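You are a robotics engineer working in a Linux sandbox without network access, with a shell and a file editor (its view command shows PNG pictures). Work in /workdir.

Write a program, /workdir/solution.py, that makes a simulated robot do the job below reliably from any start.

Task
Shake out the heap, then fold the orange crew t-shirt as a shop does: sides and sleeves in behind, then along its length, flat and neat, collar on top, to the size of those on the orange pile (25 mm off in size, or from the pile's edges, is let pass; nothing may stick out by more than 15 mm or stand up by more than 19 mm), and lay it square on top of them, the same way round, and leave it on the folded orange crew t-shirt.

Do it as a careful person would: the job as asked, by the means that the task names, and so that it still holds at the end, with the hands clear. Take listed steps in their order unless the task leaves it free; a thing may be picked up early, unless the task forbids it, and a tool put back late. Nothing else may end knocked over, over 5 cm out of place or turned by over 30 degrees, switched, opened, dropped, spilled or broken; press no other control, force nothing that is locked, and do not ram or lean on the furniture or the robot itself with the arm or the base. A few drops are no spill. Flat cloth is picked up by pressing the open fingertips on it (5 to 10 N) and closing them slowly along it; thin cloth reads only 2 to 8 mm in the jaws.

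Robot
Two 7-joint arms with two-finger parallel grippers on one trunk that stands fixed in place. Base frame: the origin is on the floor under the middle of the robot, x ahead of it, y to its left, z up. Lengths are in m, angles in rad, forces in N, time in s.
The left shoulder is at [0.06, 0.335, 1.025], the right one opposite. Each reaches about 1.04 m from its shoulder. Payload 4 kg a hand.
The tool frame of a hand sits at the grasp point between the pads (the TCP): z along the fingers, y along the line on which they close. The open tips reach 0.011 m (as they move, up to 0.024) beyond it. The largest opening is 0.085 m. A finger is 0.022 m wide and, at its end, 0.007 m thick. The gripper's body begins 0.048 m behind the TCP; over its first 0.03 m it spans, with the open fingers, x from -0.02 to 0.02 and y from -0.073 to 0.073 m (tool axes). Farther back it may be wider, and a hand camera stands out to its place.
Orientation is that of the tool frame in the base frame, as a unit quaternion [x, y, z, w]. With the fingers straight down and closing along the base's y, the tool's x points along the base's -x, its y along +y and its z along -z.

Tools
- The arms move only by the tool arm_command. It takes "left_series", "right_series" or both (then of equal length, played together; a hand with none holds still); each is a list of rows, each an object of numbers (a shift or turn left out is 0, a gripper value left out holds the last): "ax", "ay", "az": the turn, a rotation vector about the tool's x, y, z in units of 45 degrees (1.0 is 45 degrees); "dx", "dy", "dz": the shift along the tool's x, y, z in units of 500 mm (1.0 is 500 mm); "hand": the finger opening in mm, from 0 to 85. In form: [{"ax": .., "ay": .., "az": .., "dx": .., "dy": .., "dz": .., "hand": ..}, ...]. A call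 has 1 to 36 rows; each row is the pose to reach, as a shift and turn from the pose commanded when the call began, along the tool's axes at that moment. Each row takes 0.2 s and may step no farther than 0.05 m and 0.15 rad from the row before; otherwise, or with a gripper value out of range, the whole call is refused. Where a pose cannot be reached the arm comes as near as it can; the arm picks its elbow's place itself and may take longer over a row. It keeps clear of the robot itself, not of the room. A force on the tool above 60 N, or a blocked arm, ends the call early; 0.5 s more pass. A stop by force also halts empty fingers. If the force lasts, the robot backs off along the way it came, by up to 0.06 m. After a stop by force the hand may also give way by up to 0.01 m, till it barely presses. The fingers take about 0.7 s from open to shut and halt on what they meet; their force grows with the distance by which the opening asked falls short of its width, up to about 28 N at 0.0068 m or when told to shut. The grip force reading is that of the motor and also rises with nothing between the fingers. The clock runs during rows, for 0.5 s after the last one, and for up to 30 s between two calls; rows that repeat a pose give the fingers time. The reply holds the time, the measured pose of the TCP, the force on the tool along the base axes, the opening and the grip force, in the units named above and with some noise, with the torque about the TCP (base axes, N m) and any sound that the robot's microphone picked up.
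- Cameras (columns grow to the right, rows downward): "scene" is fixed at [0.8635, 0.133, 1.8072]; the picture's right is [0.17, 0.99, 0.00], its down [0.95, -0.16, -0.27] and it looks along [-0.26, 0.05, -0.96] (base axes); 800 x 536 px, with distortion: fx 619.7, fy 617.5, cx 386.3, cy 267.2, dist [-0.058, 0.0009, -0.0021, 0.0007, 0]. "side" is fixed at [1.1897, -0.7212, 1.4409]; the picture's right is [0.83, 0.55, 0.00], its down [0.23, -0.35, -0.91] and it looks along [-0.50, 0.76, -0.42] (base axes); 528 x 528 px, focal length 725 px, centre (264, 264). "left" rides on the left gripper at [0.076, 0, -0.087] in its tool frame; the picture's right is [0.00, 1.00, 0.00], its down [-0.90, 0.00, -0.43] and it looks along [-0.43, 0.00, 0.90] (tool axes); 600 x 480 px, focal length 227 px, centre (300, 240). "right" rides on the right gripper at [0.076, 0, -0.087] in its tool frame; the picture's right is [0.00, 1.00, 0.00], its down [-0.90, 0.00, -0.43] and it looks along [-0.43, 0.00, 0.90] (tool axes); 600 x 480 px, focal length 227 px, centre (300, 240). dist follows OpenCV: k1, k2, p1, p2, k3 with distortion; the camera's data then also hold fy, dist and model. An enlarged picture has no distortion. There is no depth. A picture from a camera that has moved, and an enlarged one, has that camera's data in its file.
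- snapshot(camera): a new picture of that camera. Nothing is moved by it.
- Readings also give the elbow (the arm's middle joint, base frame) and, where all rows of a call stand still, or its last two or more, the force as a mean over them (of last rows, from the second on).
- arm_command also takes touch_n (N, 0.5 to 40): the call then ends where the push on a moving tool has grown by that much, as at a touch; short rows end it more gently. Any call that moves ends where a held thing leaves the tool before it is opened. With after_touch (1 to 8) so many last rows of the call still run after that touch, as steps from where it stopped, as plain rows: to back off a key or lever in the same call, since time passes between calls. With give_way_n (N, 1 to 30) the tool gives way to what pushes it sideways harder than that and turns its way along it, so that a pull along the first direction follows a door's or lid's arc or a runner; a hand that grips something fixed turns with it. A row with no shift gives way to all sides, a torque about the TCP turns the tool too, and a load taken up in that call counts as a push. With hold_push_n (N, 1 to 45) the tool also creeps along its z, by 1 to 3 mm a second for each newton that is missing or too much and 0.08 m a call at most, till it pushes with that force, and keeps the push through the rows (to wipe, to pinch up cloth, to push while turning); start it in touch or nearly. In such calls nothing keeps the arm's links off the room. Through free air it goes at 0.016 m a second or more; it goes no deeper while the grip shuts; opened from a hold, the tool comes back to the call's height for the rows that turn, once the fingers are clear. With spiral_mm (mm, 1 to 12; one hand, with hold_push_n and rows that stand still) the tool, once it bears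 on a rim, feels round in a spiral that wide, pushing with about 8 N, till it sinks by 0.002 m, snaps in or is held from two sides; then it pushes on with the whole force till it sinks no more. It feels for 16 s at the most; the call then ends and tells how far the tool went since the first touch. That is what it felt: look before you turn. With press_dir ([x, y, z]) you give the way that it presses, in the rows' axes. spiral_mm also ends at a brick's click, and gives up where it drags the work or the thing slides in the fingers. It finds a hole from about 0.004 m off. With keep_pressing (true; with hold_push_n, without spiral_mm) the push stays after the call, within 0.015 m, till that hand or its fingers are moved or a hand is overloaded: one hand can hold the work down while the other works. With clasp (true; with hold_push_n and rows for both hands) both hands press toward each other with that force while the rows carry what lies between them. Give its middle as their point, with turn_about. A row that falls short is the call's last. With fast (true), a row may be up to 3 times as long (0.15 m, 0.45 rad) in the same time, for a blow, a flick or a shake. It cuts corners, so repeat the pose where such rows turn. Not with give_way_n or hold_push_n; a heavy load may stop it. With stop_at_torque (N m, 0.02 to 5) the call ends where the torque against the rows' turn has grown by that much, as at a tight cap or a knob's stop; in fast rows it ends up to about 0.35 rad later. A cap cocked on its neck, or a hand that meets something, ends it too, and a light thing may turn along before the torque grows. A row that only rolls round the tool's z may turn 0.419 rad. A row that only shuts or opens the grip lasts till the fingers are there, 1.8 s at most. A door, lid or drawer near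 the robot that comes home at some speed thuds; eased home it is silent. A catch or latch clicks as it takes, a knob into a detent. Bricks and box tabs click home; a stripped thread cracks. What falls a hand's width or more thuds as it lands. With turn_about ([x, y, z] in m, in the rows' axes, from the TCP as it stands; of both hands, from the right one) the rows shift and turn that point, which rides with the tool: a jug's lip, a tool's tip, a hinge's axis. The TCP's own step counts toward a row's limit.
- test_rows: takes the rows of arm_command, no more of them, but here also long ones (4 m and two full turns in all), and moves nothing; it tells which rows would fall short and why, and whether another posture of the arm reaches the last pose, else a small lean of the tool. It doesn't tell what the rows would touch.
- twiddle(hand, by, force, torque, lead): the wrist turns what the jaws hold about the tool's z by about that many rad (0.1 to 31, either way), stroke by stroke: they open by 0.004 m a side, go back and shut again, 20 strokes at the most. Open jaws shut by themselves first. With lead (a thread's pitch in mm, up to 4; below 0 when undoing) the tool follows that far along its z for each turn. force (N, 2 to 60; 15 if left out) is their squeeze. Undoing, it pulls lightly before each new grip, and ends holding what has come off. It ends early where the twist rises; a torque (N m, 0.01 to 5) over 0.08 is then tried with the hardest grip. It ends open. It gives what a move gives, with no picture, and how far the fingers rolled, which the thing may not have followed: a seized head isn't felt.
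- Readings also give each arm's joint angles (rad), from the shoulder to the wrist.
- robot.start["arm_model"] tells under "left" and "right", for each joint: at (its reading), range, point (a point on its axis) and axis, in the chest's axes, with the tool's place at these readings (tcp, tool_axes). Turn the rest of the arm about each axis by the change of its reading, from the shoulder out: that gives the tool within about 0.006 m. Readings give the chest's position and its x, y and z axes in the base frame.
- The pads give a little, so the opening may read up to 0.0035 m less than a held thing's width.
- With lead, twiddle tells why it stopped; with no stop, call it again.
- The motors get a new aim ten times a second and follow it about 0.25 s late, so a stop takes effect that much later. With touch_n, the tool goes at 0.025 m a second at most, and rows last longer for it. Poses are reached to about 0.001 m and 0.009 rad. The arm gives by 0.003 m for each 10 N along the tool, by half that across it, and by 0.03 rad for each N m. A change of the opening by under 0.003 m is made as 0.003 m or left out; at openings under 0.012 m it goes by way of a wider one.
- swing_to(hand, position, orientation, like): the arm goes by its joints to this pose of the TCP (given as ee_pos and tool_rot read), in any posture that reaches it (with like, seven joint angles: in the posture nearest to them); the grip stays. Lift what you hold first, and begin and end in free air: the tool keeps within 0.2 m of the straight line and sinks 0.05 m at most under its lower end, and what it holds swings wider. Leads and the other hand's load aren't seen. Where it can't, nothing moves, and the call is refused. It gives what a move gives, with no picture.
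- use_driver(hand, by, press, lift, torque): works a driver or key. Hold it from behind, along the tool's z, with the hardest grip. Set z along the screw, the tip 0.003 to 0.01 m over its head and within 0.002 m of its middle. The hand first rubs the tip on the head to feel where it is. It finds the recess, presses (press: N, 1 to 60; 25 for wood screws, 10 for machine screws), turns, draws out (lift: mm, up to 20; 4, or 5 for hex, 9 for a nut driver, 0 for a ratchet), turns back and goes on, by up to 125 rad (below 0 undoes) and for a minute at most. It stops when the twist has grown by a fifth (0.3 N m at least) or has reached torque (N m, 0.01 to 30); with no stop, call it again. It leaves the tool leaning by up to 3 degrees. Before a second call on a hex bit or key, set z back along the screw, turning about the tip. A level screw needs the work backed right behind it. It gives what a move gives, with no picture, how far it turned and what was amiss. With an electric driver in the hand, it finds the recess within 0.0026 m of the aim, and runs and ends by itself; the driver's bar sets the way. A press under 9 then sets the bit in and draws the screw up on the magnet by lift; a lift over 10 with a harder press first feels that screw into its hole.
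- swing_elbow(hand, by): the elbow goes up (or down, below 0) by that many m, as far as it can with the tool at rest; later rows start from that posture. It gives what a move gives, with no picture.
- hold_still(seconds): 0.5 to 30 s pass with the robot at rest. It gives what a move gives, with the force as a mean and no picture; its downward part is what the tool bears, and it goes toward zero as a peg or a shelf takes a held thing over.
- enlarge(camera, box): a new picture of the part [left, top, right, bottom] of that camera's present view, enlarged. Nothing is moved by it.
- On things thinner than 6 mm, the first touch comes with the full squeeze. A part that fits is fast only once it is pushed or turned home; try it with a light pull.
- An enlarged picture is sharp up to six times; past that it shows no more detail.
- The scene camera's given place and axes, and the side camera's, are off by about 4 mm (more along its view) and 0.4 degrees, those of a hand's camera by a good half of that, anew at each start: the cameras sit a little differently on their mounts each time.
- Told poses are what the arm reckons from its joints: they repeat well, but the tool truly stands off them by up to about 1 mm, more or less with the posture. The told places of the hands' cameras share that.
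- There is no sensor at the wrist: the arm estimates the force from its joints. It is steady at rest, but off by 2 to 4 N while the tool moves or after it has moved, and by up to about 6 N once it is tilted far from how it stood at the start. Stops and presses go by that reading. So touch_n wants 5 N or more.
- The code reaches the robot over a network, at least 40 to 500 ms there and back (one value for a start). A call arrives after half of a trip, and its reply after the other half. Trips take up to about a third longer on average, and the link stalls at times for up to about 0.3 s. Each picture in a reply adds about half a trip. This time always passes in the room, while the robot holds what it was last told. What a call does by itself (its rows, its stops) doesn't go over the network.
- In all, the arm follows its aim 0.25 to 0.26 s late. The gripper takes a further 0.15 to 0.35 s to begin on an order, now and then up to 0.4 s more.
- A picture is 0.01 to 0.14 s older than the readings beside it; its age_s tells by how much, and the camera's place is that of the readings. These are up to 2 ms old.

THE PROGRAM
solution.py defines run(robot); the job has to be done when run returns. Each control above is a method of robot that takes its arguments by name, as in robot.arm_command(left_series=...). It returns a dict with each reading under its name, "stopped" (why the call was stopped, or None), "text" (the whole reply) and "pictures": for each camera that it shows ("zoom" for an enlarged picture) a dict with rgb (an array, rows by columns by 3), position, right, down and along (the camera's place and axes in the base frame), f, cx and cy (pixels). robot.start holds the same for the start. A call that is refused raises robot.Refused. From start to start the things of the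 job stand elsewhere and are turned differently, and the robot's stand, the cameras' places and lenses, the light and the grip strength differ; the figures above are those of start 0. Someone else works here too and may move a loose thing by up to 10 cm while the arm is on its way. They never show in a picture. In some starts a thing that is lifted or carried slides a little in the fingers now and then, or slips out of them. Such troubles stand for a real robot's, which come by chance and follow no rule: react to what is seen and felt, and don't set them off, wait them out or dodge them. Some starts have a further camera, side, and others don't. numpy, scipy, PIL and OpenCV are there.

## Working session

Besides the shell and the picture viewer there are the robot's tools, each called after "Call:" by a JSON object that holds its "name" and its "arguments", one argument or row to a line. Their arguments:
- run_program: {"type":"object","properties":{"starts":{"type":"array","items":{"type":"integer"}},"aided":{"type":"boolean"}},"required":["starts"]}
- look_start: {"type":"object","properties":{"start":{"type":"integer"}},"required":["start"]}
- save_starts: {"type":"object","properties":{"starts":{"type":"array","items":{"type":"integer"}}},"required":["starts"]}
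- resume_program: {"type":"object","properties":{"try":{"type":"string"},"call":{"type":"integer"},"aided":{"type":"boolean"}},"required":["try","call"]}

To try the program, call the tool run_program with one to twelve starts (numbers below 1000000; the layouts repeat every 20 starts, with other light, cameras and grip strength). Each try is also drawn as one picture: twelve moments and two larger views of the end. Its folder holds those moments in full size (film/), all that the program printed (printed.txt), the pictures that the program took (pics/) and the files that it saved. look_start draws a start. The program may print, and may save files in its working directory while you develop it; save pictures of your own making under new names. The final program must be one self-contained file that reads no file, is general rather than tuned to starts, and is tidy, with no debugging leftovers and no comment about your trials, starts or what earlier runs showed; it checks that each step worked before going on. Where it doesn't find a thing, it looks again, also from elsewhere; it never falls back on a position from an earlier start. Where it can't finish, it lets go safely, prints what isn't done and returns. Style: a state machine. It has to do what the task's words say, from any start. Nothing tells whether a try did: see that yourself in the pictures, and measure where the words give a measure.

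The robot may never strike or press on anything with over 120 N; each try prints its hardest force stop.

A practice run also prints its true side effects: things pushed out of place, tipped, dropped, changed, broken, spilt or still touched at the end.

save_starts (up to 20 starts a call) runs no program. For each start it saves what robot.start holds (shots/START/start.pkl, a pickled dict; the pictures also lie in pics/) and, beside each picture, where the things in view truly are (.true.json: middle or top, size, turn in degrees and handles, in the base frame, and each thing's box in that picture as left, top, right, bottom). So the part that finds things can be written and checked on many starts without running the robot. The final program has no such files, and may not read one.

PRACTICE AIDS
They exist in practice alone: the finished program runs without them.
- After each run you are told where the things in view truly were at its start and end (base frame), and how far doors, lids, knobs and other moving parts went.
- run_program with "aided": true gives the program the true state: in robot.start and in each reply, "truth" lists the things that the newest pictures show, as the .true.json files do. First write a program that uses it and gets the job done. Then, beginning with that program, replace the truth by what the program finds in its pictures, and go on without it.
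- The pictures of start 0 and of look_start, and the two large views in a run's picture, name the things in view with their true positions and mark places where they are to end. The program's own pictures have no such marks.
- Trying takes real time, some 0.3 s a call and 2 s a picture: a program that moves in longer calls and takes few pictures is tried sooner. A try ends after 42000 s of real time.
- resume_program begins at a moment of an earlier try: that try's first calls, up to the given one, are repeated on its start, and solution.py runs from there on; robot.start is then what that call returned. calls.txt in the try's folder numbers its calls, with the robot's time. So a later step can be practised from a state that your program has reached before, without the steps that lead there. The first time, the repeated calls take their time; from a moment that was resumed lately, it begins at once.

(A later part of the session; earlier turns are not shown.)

```bash
cd /workdir; cat src/1_head.py src/2_arms.py
```

```text
"""Shake out a heaped T-shirt, fold it as a shop does and lay it on the pile.

Cloth that hangs from one corner has the opposite corner lowest. That leads from
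the heap to a hold on both sleeves, and from there to the hem. Laid out by its
hem, back up, the shirt has its sides and then its collar end folded over, and is
carried to the pile by all its layers. The hand cameras check every step.

Lengths are in m, angles in rad, and places in the robot's base frame.
"""

import re
from collections import namedtuple

import cv2
import numpy as np
from scipy import ndimage
from scipy.spatial.transform import Rotation

HANDS = ("left", "right")
OTHER = {"left": "right", "right": "left"}
SIDE = {"left": 1.0, "right": -1.0}
UP = np.array([0.0, 0.0, 1.0])

# The robot. A hand's "tip" is the point between the ends of its shut fingers.
SHOULDER = {hand: np.array([0.06, 0.335 * SIDE[hand], 1.025]) for hand in HANDS}
UPPER_ARM, FOREARM, WRIST_TO_TIP, TCP_TO_TIP = 0.4208, 0.3143, 0.3335, 0.024
WRIST_BEND = 1.97
FULL_REACH, PINCH_REACH = 1.06, 1.025
OPEN, EMPTY_GAP = 0.085, 0.0007
LOOKOUT = {"left": (0.49, 0.14, 1.29), "right": (0.49, -0.2, 1.29)}

# The shirt, spread out.
BODY_WIDTH, BODY_LENGTH, DIAGONAL = 0.46, 0.67, 0.8
SLEEVE_FROM_HEM, SHOULDER_FROM_HEM, ARMPIT_FROM_HEM = 0.56, 0.645, 0.4


class Trouble(Exception):
    """A step did not work; the job goes on from a new look."""


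class Slipped(Trouble):
    """Cloth has left a hand."""


def unit(vector):
    vector = np.asarray(vector, float)
    return vector / (np.linalg.norm(vector) + 1e-12)


def distance(a, b):
    return float(np.linalg.norm(np.subtract(a, b)))


def raised(point, height):
    return np.array([point[0], point[1], height])


# ---------------------------------------------------------------------------- arms

# A point on a hand's way. What is left out stays as it is; pace is the step per row.
Via = namedtuple("Via", "tip turn grip pace", defaults=(None,) * 4)


def aim(yaw=0.0, tilt=0.0):
    """Fingers down and then tilted toward the yaw, with the camera ahead of them."""
    return Rotation.from_euler("ZYX", [yaw, -tilt, np.pi])


def bearing(hand, point):
    return np.arctan2(point[1] - SHOULDER[hand][1], point[0] - SHOULDER[hand][0])


def reach(hand, point):
    return distance(point, SHOULDER[hand])


def attainable(hand, tip, fingers, arm):
    """Whether an arm stretched to no more than that length can point its fingers so."""
    wrist = tip - WRIST_TO_TIP * fingers - SHOULDER[hand]
    span = np.linalg.norm(wrist)
    if not 0.27 <= span <= arm:
        return False
    out = wrist / span
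    dip = np.arccos(np.clip((span**2 + FOREARM**2 - UPPER_ARM**2) / (2 * span * FOREARM), -1, 1))
    forearm = np.cos(dip) * out - np.sin(dip) * unit(UP - out * out[2])
    return forearm @ fingers > np.cos(WRIST_BEND)


def leaned(hand, tip, turn):
    """The orientation, leaned toward the line from the shoulder as far as the reach needs."""
    fingers = turn.apply(UP)
    arm = max(np.interp(tip[2], [0.82, 1.1], [0.725, 0.7]),
              min(0.7335, reach(hand, tip) - WRIST_TO_TIP + 0.006))
    if attainable(hand, tip, fingers, arm):
        return turn
    line = unit(tip - SHOULDER[hand])
    axis = unit(np.cross(fingers, line))
    across = np.cross(axis, fingers)

    def will_do(angle):
        return attainable(hand, tip, fingers * np.cos(angle) + across * np.sin(angle), arm)

    most = np.arccos(min(fingers @ line, 1.0))
    high = next((angle for angle in np.arange(0.1, most, 0.1) if will_do(angle)), most)
    low = max(high - 0.1, 0.0)
    for _ in range(7):
        middle = (low + high) / 2
        low, high = (low, middle) if will_do(middle) else (middle, high)
    return Rotation.from_rotvec(axis * high) * turn


def level_aim(hand, tip, yaw=None, tilt=0.0):
    """The steepest orientation near that yaw which gets there with both fingertips level."""
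    straight = bearing(hand, tip)
    yaw = straight if yaw is None else yaw
    for share in np.linspace(0, 1, 6):
        for lean in np.arange(tilt, 0.76 + 0.4 * share, 0.02):
            turn = aim(yaw + (straight - yaw) * share, lean)
            if attainable(hand, tip, turn.apply(UP), 0.718):
                return turn
    return aim(straight, 1.15)


def fingertip_drop(turn, opening):
    """How far the lowest edge of the tilted fingertips lies under the tip."""
    x_axis, y_axis, _ = np.abs(turn.inv().apply(UP))
    return 0.011 * x_axis + (opening / 2 + 0.007) * y_axis


def between(start, end, share):
    return start * Rotation.from_rotvec((start.inv() * end).as_rotvec() * share)


def tcp_of(pose):
    return pose.tip - TCP_TO_TIP * pose.turn.apply(UP)


def rows_needed(start, end, step, turn):
    return max(distance(tcp_of(start), tcp_of(end)) / step, (start.turn.inv() * end.turn).magnitude() / turn)


class Arms:
    """Moves the hands along ways given in the base frame, and watches their grips."""

    def __init__(self, robot):
        self.robot = robot
        self.readings = robot.start
        self.holding = set()

    def turn(self, hand):
        return Rotation.from_quat(self.readings[hand + "_tool_rot"])

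    def tip(self, hand):
        return self.readings[hand + "_ee_pos"] + TCP_TO_TIP * self.turn(hand).apply(UP)

    def pose(self, hand):
        return Via(self.tip(hand), self.turn(hand))

    def spread(self):
        return distance(self.tip("left"), self.tip("right"))

    def picture(self, hand):
        return self.robot.snapshot(camera=hand)["pictures"][hand]

    def move(self, ways, pace=0.047, **options):
        """Takes each hand through its vias; vias of the same number are passed together."""
        poses = {hand: self.pose(hand) for hand in ways}
        paths = {hand: [] for hand in ways}
        fastest = 0.0
        for number in range(max(map(len, ways.values()))):
            vias = {hand: way[number] if number < len(way) else Via() for hand, way in ways.items()}
            step = min((via.pace for via in vias.values() if via.pace), default=pace)
            goals = {hand: Via(*(old if new is None else new for old, new in zip(poses[hand], via)))
                     for hand, via in vias.items()}
            for hand, leg in self._leg(poses, goals, step).items():
                paths[hand] += leg
            poses, fastest = goals, max(fastest, step)
        self.play(paths, **options, **({"fast": True} if fastest > 0.05 else {}))

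    @staticmethod
    def _leg(starts, goals, step):
        """Evenly timed poses on straight lines, held within reach."""
        def pose_at(hand, share):
            start, goal = starts[hand], goals[hand]
            tip = start.tip + (np.asarray(goal.tip) - start.tip) * share
            tip = SHOULDER[hand] + (tip - SHOULDER[hand]) * min(1.0, FULL_REACH / reach(hand, tip))
            return Via(tip, leaned(hand, tip, between(start.turn, goal.turn, share)), goal.grip)

        shares = np.linspace(0, 1, 13)
        cost = np.full(len(shares) - 1, 1e-6)
        for hand in starts:
            poses = [pose_at(hand, share) for share in shares]
            cost = np.maximum(cost, [rows_needed(a, b, step, 0.3 if step > 0.05 else 0.135)
                                     for a, b in zip(poses, poses[1:])])
        total = np.concatenate([[0], np.cumsum(cost)])
        count = max(1, int(np.ceil(total[-1] - 0.01)))
        even = np.interp(np.arange(1, count + 1) / count * total[-1], total, shares)
        return {hand: [pose_at(hand, share) for share in even] for hand in starts}

    def _within_limits(self, paths, scale):
        """The paths, with every step that is too long for one row cut into pieces."""
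        last = {hand: self.pose(hand) for hand in paths}
        result = {hand: [] for hand in paths}
        for poses in zip(*paths.values()):
            poses = dict(zip(paths, poses))
            count = 1 + int(max(rows_needed(last[hand], poses[hand], 0.0495 * scale, 0.148 * scale) for hand in paths))
            for hand, end in poses.items():
                start = last[hand]
                result[hand] += [Via(start.tip + (end.tip - start.tip) * k / count,
                                     between(start.turn, end.turn, k / count), end.grip)
                                 for k in range(1, count + 1)]
            last = poses
        return result

    def _rows(self, hand, poses):
        origin, back = tcp_of(self.pose(hand)), self.turn(hand).inv()
        rows = []
        for pose in poses:
            shift = back.apply(tcp_of(pose) - origin) / 0.5
            turn = (back * pose.turn).as_rotvec() / (np.pi / 4)
            row = dict(zip(("dx", "dy", "dz", "ax", "ay", "az"), map(float, (*shift, *turn))))
            if pose.grip is not None:
                row["hand"] = 1000 * float(pose.grip)
            rows.append(row)
        return rows

    def play(self, paths, **options):
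        """Plays poses row by row, and goes on after a call that ended early for no harm."""
        for _ in range(10):
            paths = self._within_limits(paths, 3 if options.get("fast") else 1)
            count = len(next(iter(paths.values())))
            series = {hand + "_series": self._rows(hand, path[:36]) for hand, path in paths.items()}
            self.readings = self.robot.arm_command(**series, **options)
            stop = self.readings["stopped"] or ""
            if "passed its limit" in stop or "blocked" in stop:
                raise Trouble("a hand met something")
            self._check_grips()
            if "as much as was asked" in stop:
                return
            early = re.search(r"(?:stopped in|out of reach.*?) row (\d+)", self.readings["text"])
            done = int(early.group(1)) if early else min(count, 36)
            if stop:
                done -= 1
            elif done >= count:
                if max(distance(self.tip(hand), path[-1].tip) for hand, path in paths.items()) < 0.06:
                    return
                break
            elif early:
                done = min(done + 1, count - 1)
            paths = {hand: path[done:] for hand, path in paths.items()}
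        raise Trouble("a hand did not get to its place")

    def _check_grips(self):
        empty = {hand for hand in self.holding if self.readings[hand + "_finger_gap"] < EMPTY_GAP}
        self.holding -= empty
        if empty:
            raise Slipped("no cloth in the %s hand" % " and the ".join(sorted(empty)))

    def swing(self, hand, tip):
        """Brings an empty hand to a place for looking down, with the elbow up."""
        pose = Via(np.array(tip), aim(0, 0.35))
        self.readings = self.robot.swing_to(
            hand=hand, position=tcp_of(pose).tolist(), orientation=pose.turn.as_quat().tolist(),
            like=[-SIDE[hand] * bearing(hand, tip), 0.1, 0, 1.0, 0, 1.65, 0])

    def contorted(self, hand):
        joints = self.readings[hand + "_joint angles"]
        return joints[1] < 0 or abs(joints[2]) > 0.55 or abs(joints[4]) > 0.9

    def press_and_shut(self, openings, slides):
        """Presses the open fingertips on the cloth, slides them as given and shuts them."""
        down = unit(np.mean([self.turn(hand).inv().apply(-UP) for hand in openings], axis=0))
        paths = {}
        for hand, opening in openings.items():
            tip, turn = self.tip(hand), self.turn(hand)
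            paths[hand] = [Via(tip, turn, opening)] * 2
            if any(np.any(slide) for slide in slides.values()):
                paths[hand] += [Via(tip + share * slides[hand], turn, opening) for share in (0.5, 1)]
            paths[hand].append(paths[hand][-1]._replace(grip=0.0))
        self.play(paths, hold_push_n=8, press_dir=down.tolist())

    def release(self, ways, opening=0.045):
        """Opens the hands where they are, then takes them along their ways."""
        self.holding -= set(ways)
        self.move({hand: [Via(grip=opening), Via()] + way for hand, way in ways.items()})

    def shake(self, times):
        """Jerks the holding hands down and up about the shoulders."""
        dips = [Rotation.from_rotvec([0, angle, 0]) for angle in [0.13, 0.26, 0.13, 0] * times + [0]]
        self.play({hand: [Via(SHOULDER[hand] + dip.apply(self.tip(hand) - SHOULDER[hand]), dip * self.turn(hand))
                          for dip in dips] for hand in sorted(self.holding)}, fast=True)

    def pull_taut(self, slack):
        """Draws the hands apart till the cloth resists, eases off, and gives the taut length."""
        outward = {hand: np.array([0, SIDE[hand], 0]) for hand in HANDS}
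        self.move({hand: [Via(self.tip(hand) + slack / 2 * outward[hand])] for hand in HANDS}, 0.005, touch_n=5)
        length = self.spread()
        self.move({hand: [Via(self.tip(hand) - 0.008 * outward[hand])] for hand in HANDS})
        return length
```

```bash
cd /workdir; cat src/3_sight.py src/4_scene.py
```

```text
# ---------------------------------------------------------------------------- sight

CELL = 0.002
GRID_ORIGIN = np.array([0.2, -0.75])
GRID = GRID_ORIGIN + CELL * np.dstack(np.mgrid[:550, :800])


def cell_of(point):
    return np.round((np.asarray(point)[..., :2] - GRID_ORIGIN) / CELL).astype(int)


def disc(radius):
    size = 2 * round(radius / CELL) + 1
    return cv2.getStructuringElement(cv2.MORPH_ELLIPSE, (size, size))


def opened(mask, radius):
    return cv2.morphologyEx(mask.astype(np.uint8), cv2.MORPH_OPEN, disc(radius)) > 0


def grown(mask, radius):
    return cv2.distanceTransform((~mask).astype(np.uint8), cv2.DIST_L2, 5) * CELL <= radius


def hull_mask(points):
    mask = np.zeros(GRID.shape[:2], np.uint8)
    cv2.fillConvexPoly(mask, cv2.convexHull(cell_of(points)[:, ::-1].astype(np.int32)), 1)
    return mask > 0


def blobs(mask, least_area):
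    """The connected parts of a mask with their holes filled, the largest first."""
    count, labels, stats, _ = cv2.connectedComponentsWithStats(mask.astype(np.uint8), connectivity=4)
    areas = stats[:, cv2.CC_STAT_AREA] * CELL**2
    order = sorted((k for k in range(1, count) if areas[k] >= least_area), key=lambda k: -areas[k])
    return [ndimage.binary_fill_holes(labels == k) for k in order]


def project(picture, points):
    rays = points - np.asarray(picture["position"])
    depth = np.maximum(rays @ picture["along"], 1e-3)
    return (picture["f"] * (rays @ picture["right"]) / depth + picture["cx"],
            picture["f"] * (rays @ picture["down"]) / depth + picture["cy"])


def sample(picture, places, level):
    """The colours that a picture shows at these places of a level plane; black if unseen."""
    columns, rows = project(picture, np.dstack([places, np.full(places.shape[:2], level)]))
    return cv2.remap(np.asarray(picture["rgb"]), columns.astype(np.float32), rows.astype(np.float32), cv2.INTER_LINEAR)


def stereo_level(first, second, region, levels):
    """The height at which two pictures of a flat region agree best."""
    places = GRID[region][::3][:30000, None]

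    def agreement(level):
        a, b = (sample(picture, places, level)[:, 0].astype(float) for picture in (first, second))
        seen = a.any(axis=1) & b.any(axis=1)
        if seen.sum() < 100:
            return -1.0
        return np.corrcoef(*(np.diff(colours[seen, 2]) for colours in (a, b)))[0, 1]

    coarse = max(np.arange(*levels, 0.005), key=agreement)
    return float(max(coarse + np.arange(-0.004, 0.0045, 0.001), key=agreement))


class View:
    """A picture as seen from above on a level plane, sorted into cloth and bare table."""

    def __init__(self, picture, level):
        self.camera, self.level = np.asarray(picture["position"]), level
        colours = cv2.GaussianBlur(sample(picture, GRID, level).astype(np.float32), (0, 0), 0.8)
        red, green, blue = cv2.split(colours)
        self.warmth = (red - blue) / (red + blue + 1)
        hue = (green - blue) / np.maximum(red - blue, 1)
        orange = (red > 70) & (hue > 0.2) & (hue < 0.95)
        sure = orange & (self.warmth > 0.2)
        limit = np.clip(0.45 * np.median(self.warmth[sure]), 0.14, 0.2) if sure.any() else 0.2
        self.cloth = opened(orange & (self.warmth > limit), 0.004)
        self.bare = (self.warmth < -0.05) & (blue > 70)
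        self.white = (self.warmth < limit) & (blue > 0.8 * np.median(red[sure] if sure.any() else red))

    def shadow(self, points):
        """The cells behind a convex body, as the camera sees it."""
        rays = points - self.camera
        return hull_mask(self.camera + rays * ((self.level - self.camera[2]) / rays[:, 2:]))


class Frame:
    """Plane coordinates: along a heading, and across it to the left."""

    def __init__(self, origin, heading):
        self.origin, self.heading = np.asarray(origin, float), heading
        self.along = np.array([np.cos(heading), np.sin(heading)])
        self.across = np.array([-self.along[1], self.along[0]])

    def at(self, along, across):
        return self.origin + along * self.along + across * self.across

    def of(self, points):
        offset = np.asarray(points)[..., :2] - self.origin
        return offset @ self.along, offset @ self.across


class Shape:
    """The silhouette of a piece of cloth."""

    def __init__(self, mask, view):
        self.mask = mask
        self.points = GRID[::2, ::2][mask[::2, ::2]]
        self.centre = self.points.mean(axis=0)
        self.area = mask.sum() * CELL**2
        contours, _ = cv2.findContours(mask.astype(np.uint8), cv2.RETR_EXTERNAL, cv2.CHAIN_APPROX_NONE)
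        self.outline = GRID_ORIGIN + CELL * np.vstack(contours)[:, 0, ::-1]
        self.print = GRID[mask & view.white & ~view.cloth]

    def shows_print(self):
        return len(self.print) * CELL**2 > 0.0015

    def farthest(self, direction, among=None):
        points = self.outline if among is None else self.outline[among]
        if not len(points):
            raise Trouble("no cloth where a corner should be")
        extent = points @ unit(direction)
        return points[extent > extent.max() - CELL].mean(axis=0)

    def sides(self, frame, stations):
        """How far right and left the outline lies at each station along the frame."""
        return self._crossings(*frame.of(self.outline), stations)

    def ends(self, frame, stations):
        """How far back and ahead the outline lies at each station across the frame."""
        return self._crossings(*frame.of(self.outline)[::-1], stations)

    @staticmethod
    def _crossings(keys, values, stations):
        groups = [values[np.abs(keys - station) < 1.5 * CELL] for station in stations]
        if not all(map(len, groups)):
            raise Trouble("the cloth is not of the expected shape")
        return np.array([(group.min(), group.max()) for group in groups]).T

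    def centred(self, frame, stations):
        """The frame moved onto the middle line between the two sides."""
        middles = self.sides(frame, stations).mean(axis=0)
        first, second = np.triu_indices(len(stations), len(stations) // 3)
        slope = np.median((middles[second] - middles[first]) / (stations[second] - stations[first]))
        return Frame(frame.at(0, np.median(middles - slope * stations)), frame.heading + np.arctan(slope))


# A four-sided piece of cloth. Its frame lies at the middle of its near end and points away from the robot.
Block = namedtuple("Block", "frame length width")


def fit_block(shape):
    corners = cv2.boxPoints(cv2.minAreaRect(shape.outline.astype(np.float32)))
    edges = corners[1] - corners[0], corners[2] - corners[1]
    edge = max(edges, key=lambda e: abs(unit(e)[0]))
    frame = Frame(corners.mean(axis=0), np.arctan(edge[1] / edge[0]))
    stations = np.linspace(-0.38, 0.38, 21) * np.linalg.norm(edge)
    frame = shape.centred(frame, stations)
    right, left = shape.sides(frame, stations)
    width = np.median(left - right)
    near, far = shape.ends(frame, np.linspace(-0.4, 0.4, 41) * width)
    start, end = np.percentile(near, 10), np.percentile(far, 90)
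    return Block(Frame(frame.at(start, 0), frame.heading), end - start, width)


def find_hem(shape):
    """A frame at the middle of the hem, pointing out of the shirt, or None if no flat lower body shows."""
    depth = 0.27

    def match(heading):
        frame = Frame((0, 0), heading)
        along, across = frame.of(shape.points)
        hem = np.percentile(along, 99) + 0.005
        end = across[along > hem - depth]
        middle = end.mean()
        inside = np.sum(np.abs(end - middle) < BODY_WIDTH / 2)
        overlap = inside / (depth * BODY_WIDTH / (2 * CELL) ** 2 + len(end) - inside)
        return overlap, Frame(frame.at(hem, middle), heading)

    overlap, frame = max(map(match, np.radians(np.arange(-180, 180, 3))), key=lambda found: found[0])
    if overlap < 0.86:
        return None
    frame = shape.centred(frame, np.linspace(-depth, -0.05, 12))
    _, hem = shape.ends(frame, np.linspace(-0.17, 0.17, 15))
    return Frame(frame.at(np.median(hem), 0), frame.heading)


def lies_flat(shape, hem):
    """Whether the shirt lies at its full length and width, with straight sides."""
    along, across = hem.of(shape.outline)
    if not BODY_LENGTH - 0.03 < -along.min() < BODY_LENGTH + 0.04:
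        return False
    edges = np.abs(shape.sides(hem, np.linspace(-ARMPIT_FROM_HEM + 0.05, -0.04, 16)))
    shoulders = np.abs(shape.sides(hem, [-SLEEVE_FROM_HEM]))
    collar = across[along < along.min() + 0.05]
    return (np.abs(edges - BODY_WIDTH / 2).max() < 0.025 and edges.mean() > BODY_WIDTH / 2 - 0.012
            and shoulders.min() > 0.4 * BODY_WIDTH and abs(collar.min() + collar.max()) < 0.12)


def protruding_tip(shape, views):
    """The point of a heap that sticks out farthest and lies low, so that all views agree on it."""
    disputed = np.any([view.cloth for view in views], axis=0) & ~np.all([view.cloth for view in views], axis=0)
    doubt = cv2.blur(disputed.astype(np.float32), (21, 21))[tuple(cell_of(shape.outline).T)]
    score = np.linalg.norm(shape.outline - shape.centre, axis=1) - 0.1 * doubt
    return shape.outline[np.argsort(-score)]


def displacement(shape, view, point, radius):
    """How far the cloth about a point lies from where the shape has it, or None if it looks different."""
    search = round(0.02 / CELL)
    weights = disc(radius)
    half = len(weights) // 2
    row, column = cell_of(point)

    def around(image, size):
        return np.pad(image, size)[row:row + 2 * size + 1, column:column + 2 * size + 1].astype(np.float32)

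    seen = (around(view.cloth, half) - around(view.bare, half)) * weights
    expected = 2 * around(shape.mask, half + search) - 1
    agreement = cv2.matchTemplate(expected, seen, cv2.TM_CCORR) / (np.abs(seen).sum() + 1)
    shifts = CELL * (search - np.dstack(np.indices(agreement.shape)))
    best = np.unravel_index(np.argmax(agreement - 3 * np.linalg.norm(shifts, axis=2)), agreement.shape)
    return shifts[best] if agreement[best] > 0.7 else None


class Scene:
    """The table, the pile and the shirt, as last seen."""

    def __init__(self, pictures):
        views = [View(picture, 0.75) for picture in pictures.values()]
        tops = blobs(views[0].bare & views[1].bare, 0.1)
        if not tops:
            raise Trouble("the table is not in view")
        free = tops[0] & ~grown(views[0].cloth | views[1].cloth, 0.04)
        self.level = stereo_level(*pictures.values(), free, (0.68, 0.82))
        bare = np.any([opened(View(picture, self.level).bare, 0.006) for picture in pictures.values()], axis=0)
        top = blobs(bare, 0.1)[0]
        self.table = hull_mask(GRID[top])
        self.near_edge = np.median([GRID[column, 0, 0].min() for column in self.table.T if column.any()])
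        self.pile = self.shirt = None
        self.pile_level = self.level + 0.045
        self.pictures, self.views = {}, {}

    def update(self, pictures):
        self.pictures = pictures
        self.views = {hand: self.view(picture) for hand, picture in pictures.items()}
        if "left" in pictures:
            self.find_pile(pictures["left"])
        self.shirt = self.find_shirt([self.views.get("right") or self.views["left"]])

    def view(self, picture):
        return View(picture, self.level + 0.005)

    def find_pile(self, picture):
        """Takes the pile from this picture if it shows there on its own; tells whether it does."""
        view = View(picture, self.pile_level)
        found = []
        for mask in blobs(view.cloth & grown(self.table, 0.05), 0.06):
            shape = Shape(mask, view)
            short, long = sorted(cv2.minAreaRect(shape.outline.astype(np.float32))[1])
            known = self.pile is None or distance(shape.centre, self.pile_centre()) < 0.17
            if known and 0.24 < short < 0.36 and 0.33 < long < 0.44 and shape.area > 0.85 * short * long:
                found.append(fit_block(shape))
        if found:
            self.pile = found[0]
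        return bool(found)

    def pile_centre(self):
        return self.pile.frame.at(self.pile.length / 2, 0)

    def pile_corners(self, margin):
        frame, length, width = self.pile
        return np.array([frame.at(along, side * (width / 2 + margin))
                         for along in (-margin, length + margin) for side in (-1, 1)])

    def find_shirt(self, views):
        """The largest piece of cloth beside the pile that all these views show."""
        if self.pile is None:
            return None
        box = np.array([raised(corner, level) for corner in self.pile_corners(0.02)
                        for level in (self.level, self.pile_level)])
        cloth = grown(self.table, 0.08)
        for view in views:
            cloth = cloth & view.cloth & ~view.shadow(box)
        pieces = blobs(cloth, 0.004)
        return Shape(pieces[0], views[0]) if pieces else None

    def clear_of_edges(self, points, margin=0.02):
        """Whether fingers can be set down at these places: on the table and off the pile."""
        blocked = grown(~self.table, margin) | hull_mask(self.pile_corners(0.05))
        return ~blocked[tuple(cell_of(points).T)]

    def lane(self):
        """The y along which the shirt is laid: as near the pile as its sleeves allow."""
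        near_right, _, far_right, _ = self.pile_corners(0.0)
        return float(np.clip(min(near_right[1] - 0.35, far_right[1] - 0.3), -0.14, -0.06))
```

```bash
cd /workdir; cat src/5_job.py; cat dev/build.sh; cat dev/t1.py
```

```text
# ---------------------------------------------------------------------------- job

SIDE_BITE = {"left": 0.025, "right": 0.025}
SLEEVE_BITE = {"left": 0.03, "right": 0.03}
SIDE_WIPE = {"left": 0.013, "right": 0.013}
SIDE_ROLL = {"left": 0.0, "right": 0.0}
TOP_BITE, TOP_YAW, TOP_WIPE, TOP_DROP, TOP_ARC = 0.028, -np.pi / 2, 0.026, 0.026, 1.0
CARRY_SLIDE, CARRY_INSET, CARRY_BACK, CARRY_WIPE = 0.012, 0.012, 0.025, 0.022

# Where and how a hand pinches. It slides so while it presses; goal is for the step that follows.
Spot = namedtuple("Spot", "place turn opening slide goal", defaults=(0.045, np.zeros(3), None))


class Job:
    """The state machine. Each state is a method that returns the next one."""

    def __init__(self, robot):
        self.robot = robot
        self.arms = Arms(robot)
        self.scene = None
        self.shaken = False
        self.picker, self.wanted = "right", None
        self.sleeve_hand = None
        self.picks = self.trails = self.spreads = self.troubles = 0
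        self.hem = self.half_body = self.full_length = None

    def run(self):
        state = self.begin
        while state:
            try:
                state = state()
            except (Trouble, self.robot.Refused) as trouble:
                print("%s: %s" % (state.__name__, trouble))
                self.troubles += 1
                state = self.recover if self.troubles < 10 and self.scene else None

    # ------------------------------------------------------------ looking and pinching

    def table(self, point, height=0.0):
        return raised(point, self.scene.level + height)

    def look(self, hands=HANDS, letting_go=None, opening=0.045):
        """Looks at the table with these hands, after some have let go along the given ways."""
        ways = {hand: list((letting_go or {}).get(hand, [])) for hand in hands}
        steps = max(map(len, ways.values()))
        for hand, way in ways.items():
            way += [Via()] * (steps - len(way))
            way += [Via(np.array(LOOKOUT[hand]), aim(0, 0.35), OPEN, 0.13)]
        if letting_go:
            self.arms.release(ways, opening)
        elif any(distance(self.arms.tip(hand), LOOKOUT[hand]) > 0.02 for hand in hands):
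            self.arms.move(ways)
        for hand in hands:
            if self.arms.contorted(hand):
                self.arms.swing(hand, LOOKOUT[hand])
        self.scene.update({hand: self.arms.picture(hand) for hand in hands})
        if self.scene.shirt is None:
            raise Trouble("the shirt is not in view")

    def lifted(self, hand, height=0.08):
        return Via(self.arms.tip(hand) + height * UP, pace=0.045)

    def grasp(self, plan):
        """Pinches at the spots that the plan gives for the last look. Looks and tries again if need be."""
        lookers = [hand for hand in HANDS if hand not in self.arms.holding]
        deeper, wary = 0.0, True
        for _ in range(4):
            spots = plan(deeper)
            low = {hand: self.table(spot.place, fingertip_drop(spot.turn, spot.opening)) for hand, spot in spots.items()}
            self.arms.move({hand: [Via(low[hand] - 0.07 * spot.turn.apply(UP) + 0.04 * UP, spot.turn, spot.opening)]
                            for hand, spot in spots.items()}, 0.11)
            shifts = {hand: displacement(self.scene.shirt, self.scene.view(self.arms.picture(hand)), spot.place, 0.05)
                      for hand, spot in spots.items()}
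            if wary and any(shift is None for shift in shifts.values()):
                wary = False
                self.look(lookers)
                continue
            for hand, shift in shifts.items():
                if shift is not None:
                    low[hand][:2] += shift
            self.arms.move({hand: [Via(low[hand] + 0.025 * UP), Via(low[hand] + 0.002 * UP, pace=0.012)] for hand in spots})
            self.arms.press_and_shut({hand: spot.opening for hand, spot in spots.items()},
                                     {hand: spot.slide for hand, spot in spots.items()})
            self.arms.holding |= set(spots)
            try:
                self.arms.move({hand: [Via(self.arms.tip(hand) + 0.022 * UP, grip=0.0)] for hand in spots})
                return spots
            except Slipped:
                if not self.arms.holding >= set(HANDS) - set(lookers):
                    raise
            deeper += 0.007
            self.look(lookers, {hand: [self.lifted(hand)] for hand in spots})
        raise Trouble("the cloth would not be pinched")

    def corner_spot(self, hand, corner, inset, yaw=None):
        points = self.scene.shirt.points
        nearby = points[np.linalg.norm(points - corner, axis=1) < 0.04]
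        place = corner + inset * unit(nearby.mean(axis=0) - corner)
        if reach(hand, self.table(place)) > PINCH_REACH + 0.02 or not self.scene.clear_of_edges(place, 0.005):
            raise Trouble("a corner lies out of the %s hand's reach" % hand)
        return Spot(place, level_aim(hand, self.table(place), yaw))

    def hold_up(self, spread, height, middle, tilt):
        """Raises the cloth between both hands, side by side."""
        self.arms.move({hand: [self.lifted(hand, 0.06),
                               Via(self.table((0.62, middle + SIDE[hand] * spread / 2), height), aim(0, tilt))]
                        for hand in HANDS}, 0.11)

    def draw(self, stations, spread, middle):
        """Takes both hands side by side through stations of x, height, tilt and pace."""
        self.arms.move({hand: [Via(self.table((x, middle + SIDE[hand] * spread / 2), height), aim(0, tilt), None, pace)
                               for x, height, tilt, pace in stations] for hand in HANDS})

    def lay_toward_robot(self, drop, far, near, spread, middle):
        """Lets the lowest part of the hanging cloth land far out, and lays the rest toward the robot."""
        self.draw([(far + 0.02, drop + 0.05, 1.3, 0.08), (far, drop - 0.03, 1.3, 0.05), (near, 0.025, 0.2, 0.06)],
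                  spread, middle)

    def middle_for(self, spread):
        """The y about which hands this far apart keep clear of the pile."""
        return min(self.scene.lane(), self.scene.pile_corners(0.0)[:, 1].min() - 0.04 - spread / 2)

    # ------------------------------------------------------------ states: from the heap to a flat shirt

    def begin(self):
        for hand in reversed(HANDS):
            self.arms.swing(hand, LOOKOUT[hand])
        pictures = {hand: self.arms.picture(hand) for hand in HANDS}
        self.scene = Scene(pictures)
        self.scene.update(pictures)
        self.measure_pile()
        self.look()
        return self.survey

    def survey(self):
        """Decides from the last look how to go on."""
        shirt = self.scene.shirt
        hem = find_hem(shirt) if self.shaken else None
        if hem is None or self.spreads >= 3:
            return self.pick
        if lies_flat(shirt, hem):
            if shirt.shows_print():
                self.picker, self.wanted = "right", self.sleeve_tip(hem, "left")
                return self.pick
            place = (self.scene.near_edge + SHOULDER_FROM_HEM, self.scene.lane())
            if abs(hem.heading) < 0.12 and np.all(np.abs(hem.origin - place) < (0.035, 0.05)):
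                return self.fold_sides
        return self.spread

    def pick(self):
        """Pinches a point of the heap that sticks out."""
        self.picks += 1
        self.trails = self.spreads = 0
        if self.picks > 5:
            print("Not done: the shirt could not be spread out and folded.")
            return None
        hand, wanted = self.picker, self.wanted
        self.picker, self.wanted = "right", None

        def plan(deeper):
            views = list(self.scene.views.values())
            tips = protruding_tip(self.scene.find_shirt(views) or self.scene.shirt, views)
            if wanted is not None:
                tips = tips[np.argsort(np.linalg.norm(tips - wanted, axis=1))]
            usable = self.scene.clear_of_edges(tips) & [reach(hand, self.table(tip)) < PINCH_REACH for tip in tips]
            if not usable.any():
                self.picker = OTHER[hand]
                raise Trouble("no edge of the shirt is within the %s hand's reach" % hand)
            return {hand: self.corner_spot(hand, tips[usable][0], 0.014 + deeper)}

        self.grasp(plan)
        self.sleeve_hand = hand
        return self.trail

    def trail(self):
        """Shakes the shirt out by one hand, trails its lowest point on the table and pinches that."""
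        self.trails += 1
        (hand,) = self.arms.holding
        free, side, lane = OTHER[hand], SIDE[hand], self.scene.lane()
        aside = Via(self.table((0.5, lane - side * 0.52), 0.45), aim(0, 0.35), OPEN)
        self.arms.move({hand: [self.lifted(hand, 0.06), Via(self.table((0.66, lane - side * 0.12), 0.88), aim(-0.4 * side, 0.9))],
                        free: [Via(), aside]}, 0.12)
        self.arms.shake(2)
        self.shaken = True
        self.arms.move({hand: [Via(self.table((0.65, lane), 0.8)),
                               Via(self.table((0.63, lane + side * 0.28), 0.56), aim(0, 0.5)),
                               Via(self.table((0.62, lane + side * 0.38), 0.52)),
                               Via(self.table((0.6, lane + side * 0.48), 0.42), aim(0, 0.3))],
                        free: [Via(), Via(np.array(LOOKOUT[free]) - (0, side * 0.12, 0))]}, 0.06)
        self.look([free])
        self.grasp(lambda deeper: {free: self.corner_spot(free, self.scene.shirt.farthest((0, -side)), 0.012 + deeper)})
        return lambda: self.span(hand)

    def span(self, first):
        """Stretches the shirt along its diagonal and lays it down, so that the free sleeve points away."""
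        self.hold_up(min(self.arms.spread(), 0.7), 0.66, self.scene.lane() - 0.05, 0.6)
        length = self.arms.pull_taut(DIAGONAL + 0.05 - self.arms.spread())
        if length < DIAGONAL - 0.09 and self.trails < 3:
            self.sleeve_hand = OTHER[self.sleeve_hand]
            self.arms.release({first: [Via(self.arms.tip(first) + (-0.08, SIDE[first] * 0.08, 0.03))]}, 0.06)
            return self.trail
        self.arms.shake(1)
        spread = length - 0.03
        self.lay_toward_robot(0.5, 0.88, self.scene.near_edge + 0.03, spread, self.middle_for(spread))
        return self.hang_by_sleeves

    def hang_by_sleeves(self):
        """Exchanges the hem corner for the free sleeve, and lays the body down from the sleeves."""
        keeper, free = self.sleeve_hand, OTHER[self.sleeve_hand]
        kept, left_off = self.arms.tip(keeper)[:2], self.arms.tip(free)[:2]
        self.look([free], {free: [self.lifted(free)]})
        sleeve = self.scene.shirt.farthest((1, 0))
        if distance(sleeve, kept) < distance(sleeve, left_off) and self.trails < 3:
            self.look(HANDS, {keeper: [self.lifted(keeper)]})
            self.picker, self.wanted = keeper, sleeve
            return self.pick
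        self.grasp(lambda deeper: {free: self.corner_spot(free, self.scene.shirt.farthest((1, 0)), 0.016 + deeper)})
        self.hold_up(min(self.arms.spread(), 0.62), 0.74, self.middle_for(0.68), 0.6)
        spread = self.arms.pull_taut(0.2) - 0.016
        self.arms.shake(2)
        self.lay_toward_robot(SLEEVE_FROM_HEM, 0.95, 0.47, spread, self.middle_for(spread))
        self.look(HANDS, {hand: [self.lifted(hand)] for hand in HANDS})
        return self.survey

    def spread(self):
        """Takes the shirt by its hem and draws it flat over the table's near edge."""
        self.spreads += 1

        def plan(deeper):
            shirt = self.scene.shirt
            hem = find_hem(shirt)
            if hem is None:
                raise Trouble("the hem is not in view")
            at_hem = hem.of(shirt.outline)[0] > -0.15
            corners = sorted((shirt.farthest(hem.along + side * hem.across, at_hem) for side in (1, -1)),
                             key=lambda corner: -corner[1])
            return {hand: self.corner_spot(hand, corner, 0.019 + deeper, 0.0) for hand, corner in zip(HANDS, corners)}

        self.grasp(plan)
        self.sleeve_hand = None
        edge, lane = self.scene.near_edge, self.scene.lane()
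        self.hold_up(min(self.arms.spread(), BODY_WIDTH - 0.06), 0.76, lane, 0.7)
        spread = self.arms.pull_taut(0.1) - 0.014
        self.arms.shake(2)
        end = edge + SHOULDER_FROM_HEM - 0.017
        self.draw([(edge - 0.04, 0.72, 0.3, 0.08), (edge - 0.03, 0.35, 0.1, 0.1), (edge + 0.1, 0.12, 0.1, 0.07),
                   (end - 0.12, 0.06, 0.6, 0.06), (end, 0.022, 0.9, 0.04)], spread, lane)
        self.look(HANDS, {hand: [Via(self.arms.tip(hand) + (-0.02, 0, 0.08))] for hand in HANDS})
        return self.survey

    # ------------------------------------------------------------ states: folding

    def sleeve_tip(self, hem, side):
        shirt = self.scene.shirt
        along, _ = hem.of(shirt.outline)
        among = (along < -ARMPIT_FROM_HEM - 0.03) & self.scene.clear_of_edges(shirt.outline)
        return shirt.farthest(SIDE[side] * hem.across - 0.45 * hem.along, among)

    def hem_by_side(self, side):
        """The shirt's own frame, found anew from the hem and one unfolded side."""
        shirt, sign = self.scene.shirt, SIDE[side]
        along, across = self.hem.of(shirt.points)
        frame = Frame(self.hem.at(np.percentile(along, 99), np.median(across)), self.hem.heading)
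        stations = np.linspace(-ARMPIT_FROM_HEM + 0.07, -0.06, 12)
        slope, offset = np.polyfit(stations, shirt.sides(frame, stations)[int(sign > 0)], 1)
        frame = Frame(frame.at(0, offset - sign * self.half_body), frame.heading + np.arctan(slope))
        return Frame(frame.at(np.median(shirt.ends(frame, np.linspace(-0.1, 0.1, 9))[1]), 0), frame.heading)

    def fold_sides(self):
        shirt = self.scene.shirt
        self.hem = find_hem(shirt)
        self.half_body = np.median(np.abs(shirt.sides(self.hem, np.linspace(-0.3, -0.06, 12))))
        self.full_length = -self.hem.of(shirt.outline)[0].min()
        for side in HANDS:
            self.fold_side(side)
        return self.fold_length

    def fold_side(self, side):
        """Folds one side in: its own hand takes the hem corner, the other hand the sleeve."""
        sign, far, near = SIDE[side], side, OTHER[side]
        crease = self.scene.pile.width / 2
        wipe = SIDE_WIPE[side]

        def plan(deeper):
            hem = self.hem = self.hem_by_side(side)
            outward = sign * hem.across

            def spot(edge, turn, out, bite):
                place = edge + (0.01 - bite) / 2 * out
                held = sign * hem.of(edge - bite * out)[1]
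                return Spot(place, turn, bite + 0.01, goal=(2 * crease - held - sign * hem.of(place)[1]) * outward)

            for inset in np.arange(0.025, 0.1, 0.004):
                edge = hem.at(-inset, self.scene.shirt.sides(hem, [-inset])[int(sign > 0), 0])
                corner = spot(edge, None, outward, SIDE_BITE[side] + deeper)
                if (reach(far, self.table(corner.place)) < PINCH_REACH + 0.005
                        and reach(far, self.table(corner.place + corner.goal, 0.025)) < FULL_REACH - 0.012):
                    break
            tip = self.sleeve_tip(hem, side)
            turn = level_aim(near, self.table(tip), tilt=0.75)
            closing = turn.apply([0, 1, 0])[:2]
            return {far: corner._replace(turn=level_aim(far, self.table(corner.place), hem.heading)),
                    near: spot(tip, turn, closing * np.sign(closing @ outward), SLEEVE_BITE[side] + deeper)}

        ways, leaves = {}, {}
        for hand, spot in self.grasp(plan).items():
            start, travel = self.arms.tip(hand)[:2], np.linalg.norm(spot.goal)
            end = start + spot.goal
            turn = leaned(hand, self.table(end, 0.02), spot.turn)
            if hand == far:
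                turn = turn * Rotation.from_rotvec([0, 0, sign * SIDE_ROLL[side]])
            low = fingertip_drop(turn, 0.03) + (0.004 if hand == near else 0.0)
            ways[hand] = [Via(self.table(start + 0.45 * spot.goal, 0.42 * travel + 0.02), between(spot.turn, turn, 0.5)),
                          Via(self.table(end, low + (wipe or 0.013)), turn)]
            wiped = self.table(end + 0.05 * unit(spot.goal), low + (wipe or 0))
            leaves[hand] = ([Via(wiped, pace=0.018), Via(wiped + (-0.02, 0, 0.07))] if wipe and not (hand == far and SIDE_ROLL[side])
                            else [Via(), Via(self.table(end, 0.09) - (0.02, 0, 0))])
        self.arms.move(ways, 0.04)
        self.look(HANDS, leaves, 0.03)

    def fold_length(self):
        """Draws the strip toward the robot by its shoulders and folds them over onto the hem."""
        strip = None

        def plan(deeper):
            nonlocal strip
            strip = fit_block(self.scene.shirt)
            frame, bite, spots = strip.frame, TOP_BITE + deeper, {}
            for hand in HANDS:
                across = SIDE[hand] * (strip.width / 2 - (0.028 if TOP_YAW else 0.012))
                edge = self.scene.shirt.ends(frame, [across])[0, 0]
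                on_table = self.scene.near_edge + 0.006 - frame.at(0, across)[0]
                if TOP_YAW:
                    held = max(edge + bite, on_table + 0.02)
                    place = frame.at(held - (bite + 0.01) / 2, across)
                else:
                    held = max(edge + 0.022, on_table + 0.018)
                    place = frame.at(held - 0.008, across)
                spots[hand] = Spot(place, aim(frame.heading + TOP_YAW, 0.0 if TOP_YAW else 0.45), bite + 0.01,
                                   goal=(strip.length - held, across))
            return spots

        spots = self.grasp(plan)
        frame = strip.frame
        under = self.full_length - (self.scene.pile.length - 0.012)
        over = np.mean([spot.goal[0] for spot in spots.values()]) - under
        edge = self.scene.near_edge - frame.origin[0]

        def via(hand, along, height, turn=None):
            return Via(self.table(frame.at(along, spots[hand].goal[1]), height), turn)

        self.arms.move({hand: [via(hand, edge - 0.11, over - 0.01), via(hand, edge + 0.07 + 0.05 * (TOP_ARC < 1), TOP_ARC * (over - 0.01))]
                        for hand in HANDS}, 0.045)
        seen = self.scene.find_shirt([self.scene.view(self.arms.picture("right"))])
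        if seen is None:
            raise Trouble("the strip is not in view")
        hem = np.median(seen.ends(frame, np.linspace(-0.06, 0.06, 7))[1])
        ends = {hand: hem + spot.goal[0] - 2 * under for hand, spot in spots.items()}
        self.arms.move({hand: [via(hand, end - 0.11, 0.1 * TOP_ARC + 0.01 + (TOP_DROP - 0.026) / 2, aim(frame.heading + TOP_YAW, 0.0)), via(hand, end, TOP_DROP)]
                        for hand, end in ends.items()}, 0.04)
        if TOP_WIPE:
            leaves = {hand: [via(hand, end + 0.07, TOP_WIPE)._replace(pace=0.02), via(hand, end + 0.07, 0.1)] for hand, end in ends.items()}
        else:
            leaves = {hand: [via(hand, end + 0.03, 0.13)] for hand, end in ends.items()}
        self.look(HANDS, leaves, 0.03)
        return self.carry

    # ------------------------------------------------------------ states: onto the pile

    def over_pile(self):
        """A picture from straight above the pile."""
        turn = aim(0, 0.43)
        tip = self.table(self.scene.pile_centre(), 0.58) - turn.apply([0.076, 0, -0.087 - TCP_TO_TIP])
        self.arms.move({"left": [Via(tip, turn, OPEN)]}, 0.13)
        return self.arms.picture("left")

    def measure_pile(self):
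        scene = self.scene
        aslant = scene.pictures["left"]
        if scene.pile is None:
            raise Trouble("the pile is not in view")
        above = self.over_pile()
        middle = hull_mask(scene.pile_corners(-0.06))
        scene.pile_level = stereo_level(above, aslant, middle, (scene.level + 0.01, scene.level + 0.15))
        if not scene.find_pile(above):
            raise Trouble("the pile is not in view")
        scene.size = scene.pile

    def carry(self):
        """Takes the folded shirt by all its layers and draws it onto the pile."""
        scene = self.scene
        self.measure_pile()
        pile, top = scene.pile, scene.pile_level

        def plan(deeper):
            packet = fit_block(scene.shirt)
            spots = {}
            for hand in HANDS:
                sign = SIDE[hand]
                for along in self.full_length - packet.length - CARRY_BACK - np.arange(0, 0.08, 0.005):
                    edge = scene.shirt.sides(packet.frame, [along - 0.02, along, along + 0.015])[int(sign > 0)].mean()
                    across = edge - sign * (CARRY_INSET + deeper)
                    place = (along + (pile.length - packet.length) / 2, across - sign * (CARRY_SLIDE + 0.008))
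                    if reach(hand, raised(pile.frame.at(*place), top + 0.02)) < FULL_REACH - 0.008:
                        break
                there = level_aim(hand, raised(pile.frame.at(*place), top + 0.015), pile.frame.heading, 0.3)
                fingers = there.apply(UP)
                turn = aim(np.arctan2(fingers[1], fingers[0]) + packet.frame.heading - pile.frame.heading,
                           min(np.arccos(-fingers[2]), 0.95))
                spots[hand] = Spot(packet.frame.at(along, across), turn, 0.052,
                                   raised(-sign * CARRY_SLIDE * packet.frame.across, 0), (packet, along, place, there))
            return spots

        spots = self.grasp(plan)
        hang = max(spot.goal[1] for spot in spots.values())
        ways = {}
        for hand, spot in spots.items():
            packet, along, (end, across), there = spot.goal
            ahead = end - hang
            ways[hand] = [Via(self.table(packet.frame.at(along - hang + 0.03, across), hang + 0.01), pace=0.045),
                          Via(raised(packet.frame.at(along - hang + 0.01, across), top + hang + 0.04), pace=0.045),
                          Via(raised(pile.frame.at(ahead - 0.05, across), top + hang + 0.04), there, pace=0.06)]
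        self.arms.move(ways)
        ways, leaves = {}, {}
        for hand, spot in spots.items():
            _, _, (end, across), there = spot.goal
            low = top + fingertip_drop(there, 0.05)
            ways[hand] = [Via(raised(pile.frame.at(end - hang - 0.05, across), top + hang - 0.015)),
                          Via(raised(pile.frame.at(end - 0.05, across), low + 0.04)),
                          Via(raised(pile.frame.at(end, across), low + 0.008), pace=0.02)]
            wiped = raised(pile.frame.at(end, across + SIDE[hand] * 0.055), low + CARRY_WIPE)
            leaves[hand] = ([Via(raised(pile.frame.at(end, across), low + CARRY_WIPE)), Via(wiped, pace=0.018), Via(wiped + (-0.03, 0, 0.08))]
                            if CARRY_WIPE else [Via(raised(pile.frame.at(end - 0.02, across), low + 0.1))])
        self.arms.move(ways, 0.04)
        self.arms.release(leaves, 0.05)
        return self.inspect

    def inspect(self):
        self.arms.move({"right": [Via(np.array(LOOKOUT["right"]), aim(0, 0.35), OPEN)],
                        "left": [Via(self.arms.tip("left") + (-0.1, 0, 0.25), aim(0, 0.35), OPEN)]}, 0.12)
        self.over_pile()
        print("The shirt lies folded on the pile.")
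        return None

    # ------------------------------------------------------------ state: after a mishap

    def recover(self):
        """Goes on with what one hand still holds, or else lets go and looks anew."""
        holding = sorted(self.arms.holding)
        if len(holding) == 1 and self.trails < 4:
            self.sleeve_hand = self.sleeve_hand or OTHER[holding[0]]
            free = OTHER[holding[0]]
            self.arms.release({free: [self.lifted(free)]}, 0.06)
            return self.trail
        if holding:
            lane = self.scene.lane()
            self.arms.move({hand: [self.lifted(hand), Via(self.table((0.75, lane + SIDE[hand] * 0.15), 0.6), aim(0, 0.5)),
                                   Via(self.table((0.55, lane + SIDE[hand] * 0.15), 0.1))] for hand in holding}, 0.06)
        self.look(HANDS, {hand: [self.lifted(hand)] for hand in HANDS})
        return self.survey


def run(robot):
    Job(robot).run()
#!/bin/bash
# build.sh [overlay]  -> solution.py
cd /workdir; cat src/[1-5]_*.py > /tmp/core.py
if [ -n "$1" ]; then cat /tmp/core.py "$@" > solution.py; else cp /tmp/core.py solution.py; fi
import sys,glob,time,json
sys.path.insert(0,'/workdir/dev'); from cam import load
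exec(open('/tmp/core.py').read())
def show(scene,marks,label,view='right'):
    im=sample(scene.pictures[view],GRID,scene.level+0.005)[:,:,::-1].copy()
    for p in scene.shirt.outline: im[tuple(cell_of(p))]=(0,255,0)
    for p in scene.shirt.print: im[tuple(cell_of(p))]=(255,0,255)
    for p,c in marks: cv2.circle(im,tuple(int(x) for x in cell_of(p)[::-1]),3,c,-1)
    im=im[50:480,90:560][::-1,::-1].copy(); cv2.putText(im,label,(3,14),0,0.45,(255,255,255),1); return im
def sheet(ims,cols,out):
    ims=ims+[np.zeros_like(ims[0])]*(-len(ims)%cols)
    cv2.imwrite(out,np.vstack([np.hstack(ims[i:i+cols]) for i in range(0,len(ims),cols)]))
def pairs(d):
    fs=sorted(glob.glob(d+'/pics/*.png')); out=[]
    for a,b in zip(fs,fs[1:]):
        if a.endswith('left.png') and b.endswith('right.png') and '/000_' not in a:
            p,q=load(a),load(b)
            if min(p['position'][2],q['position'][2])>1.36 and max(p['position'][0],q['position'][0])<0.6: out.append((b.split('/')[-1][:3],dict(left=p,right=q)))
    return out
if __name__=='__main__':
    A=[];B=[]
    for k in (0,1,2,4,6,7,8,9,11,12,13,15):
        P=pairs(f'runs/007_start{k}'); t=time.time(); s=Scene(P[0][1]); t1=time.time(); s.update(P[0][1]); t2=time.time()
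        vs=list(s.views.values()); tips=protruding_tip(s.find_shirt(vs),vs)
        print(k,'level %.3f near %.3f'%(s.level,s.near_edge),'pile',s.pile_centre().round(3),round(np.degrees(s.pile.frame.heading),1),round(s.pile.length,3),round(s.pile.width,3),'lane %.3f'%s.lane(),'tip',tips[0].round(3),'t %.2f %.2f'%(t1-t,t2-t1))
        A.append(show(s,[(tips[0],(0,0,255))],str(k)))
        for n,p in P[1:3]:
            s.update(p); t=time.time(); h=find_hem(s.shirt); m=[]; lab='%d:%s'%(k,n)
            if h:
                m=[(h.origin,(255,0,0)),(h.at(-0.3,0),(255,0,0))]+[(s.shirt.farthest(h.along+x*h.across,h.of(s.shirt.outline)[0]>-0.15),(0,0,255)) for x in(1,-1)]
                lab+=' hem flat=%s L %.3f'%(lies_flat(s.shirt,h),-h.of(s.shirt.outline)[0].min())
            B.append(show(s,m,lab+' print=%s %.2fs'%(s.shirt.shows_print(),time.time()-t)))
    sheet(A,4,'view/a.png'); sheet(B[:12],4,'view/b.png'); sheet(B[12:],4,'view/c.png')
```

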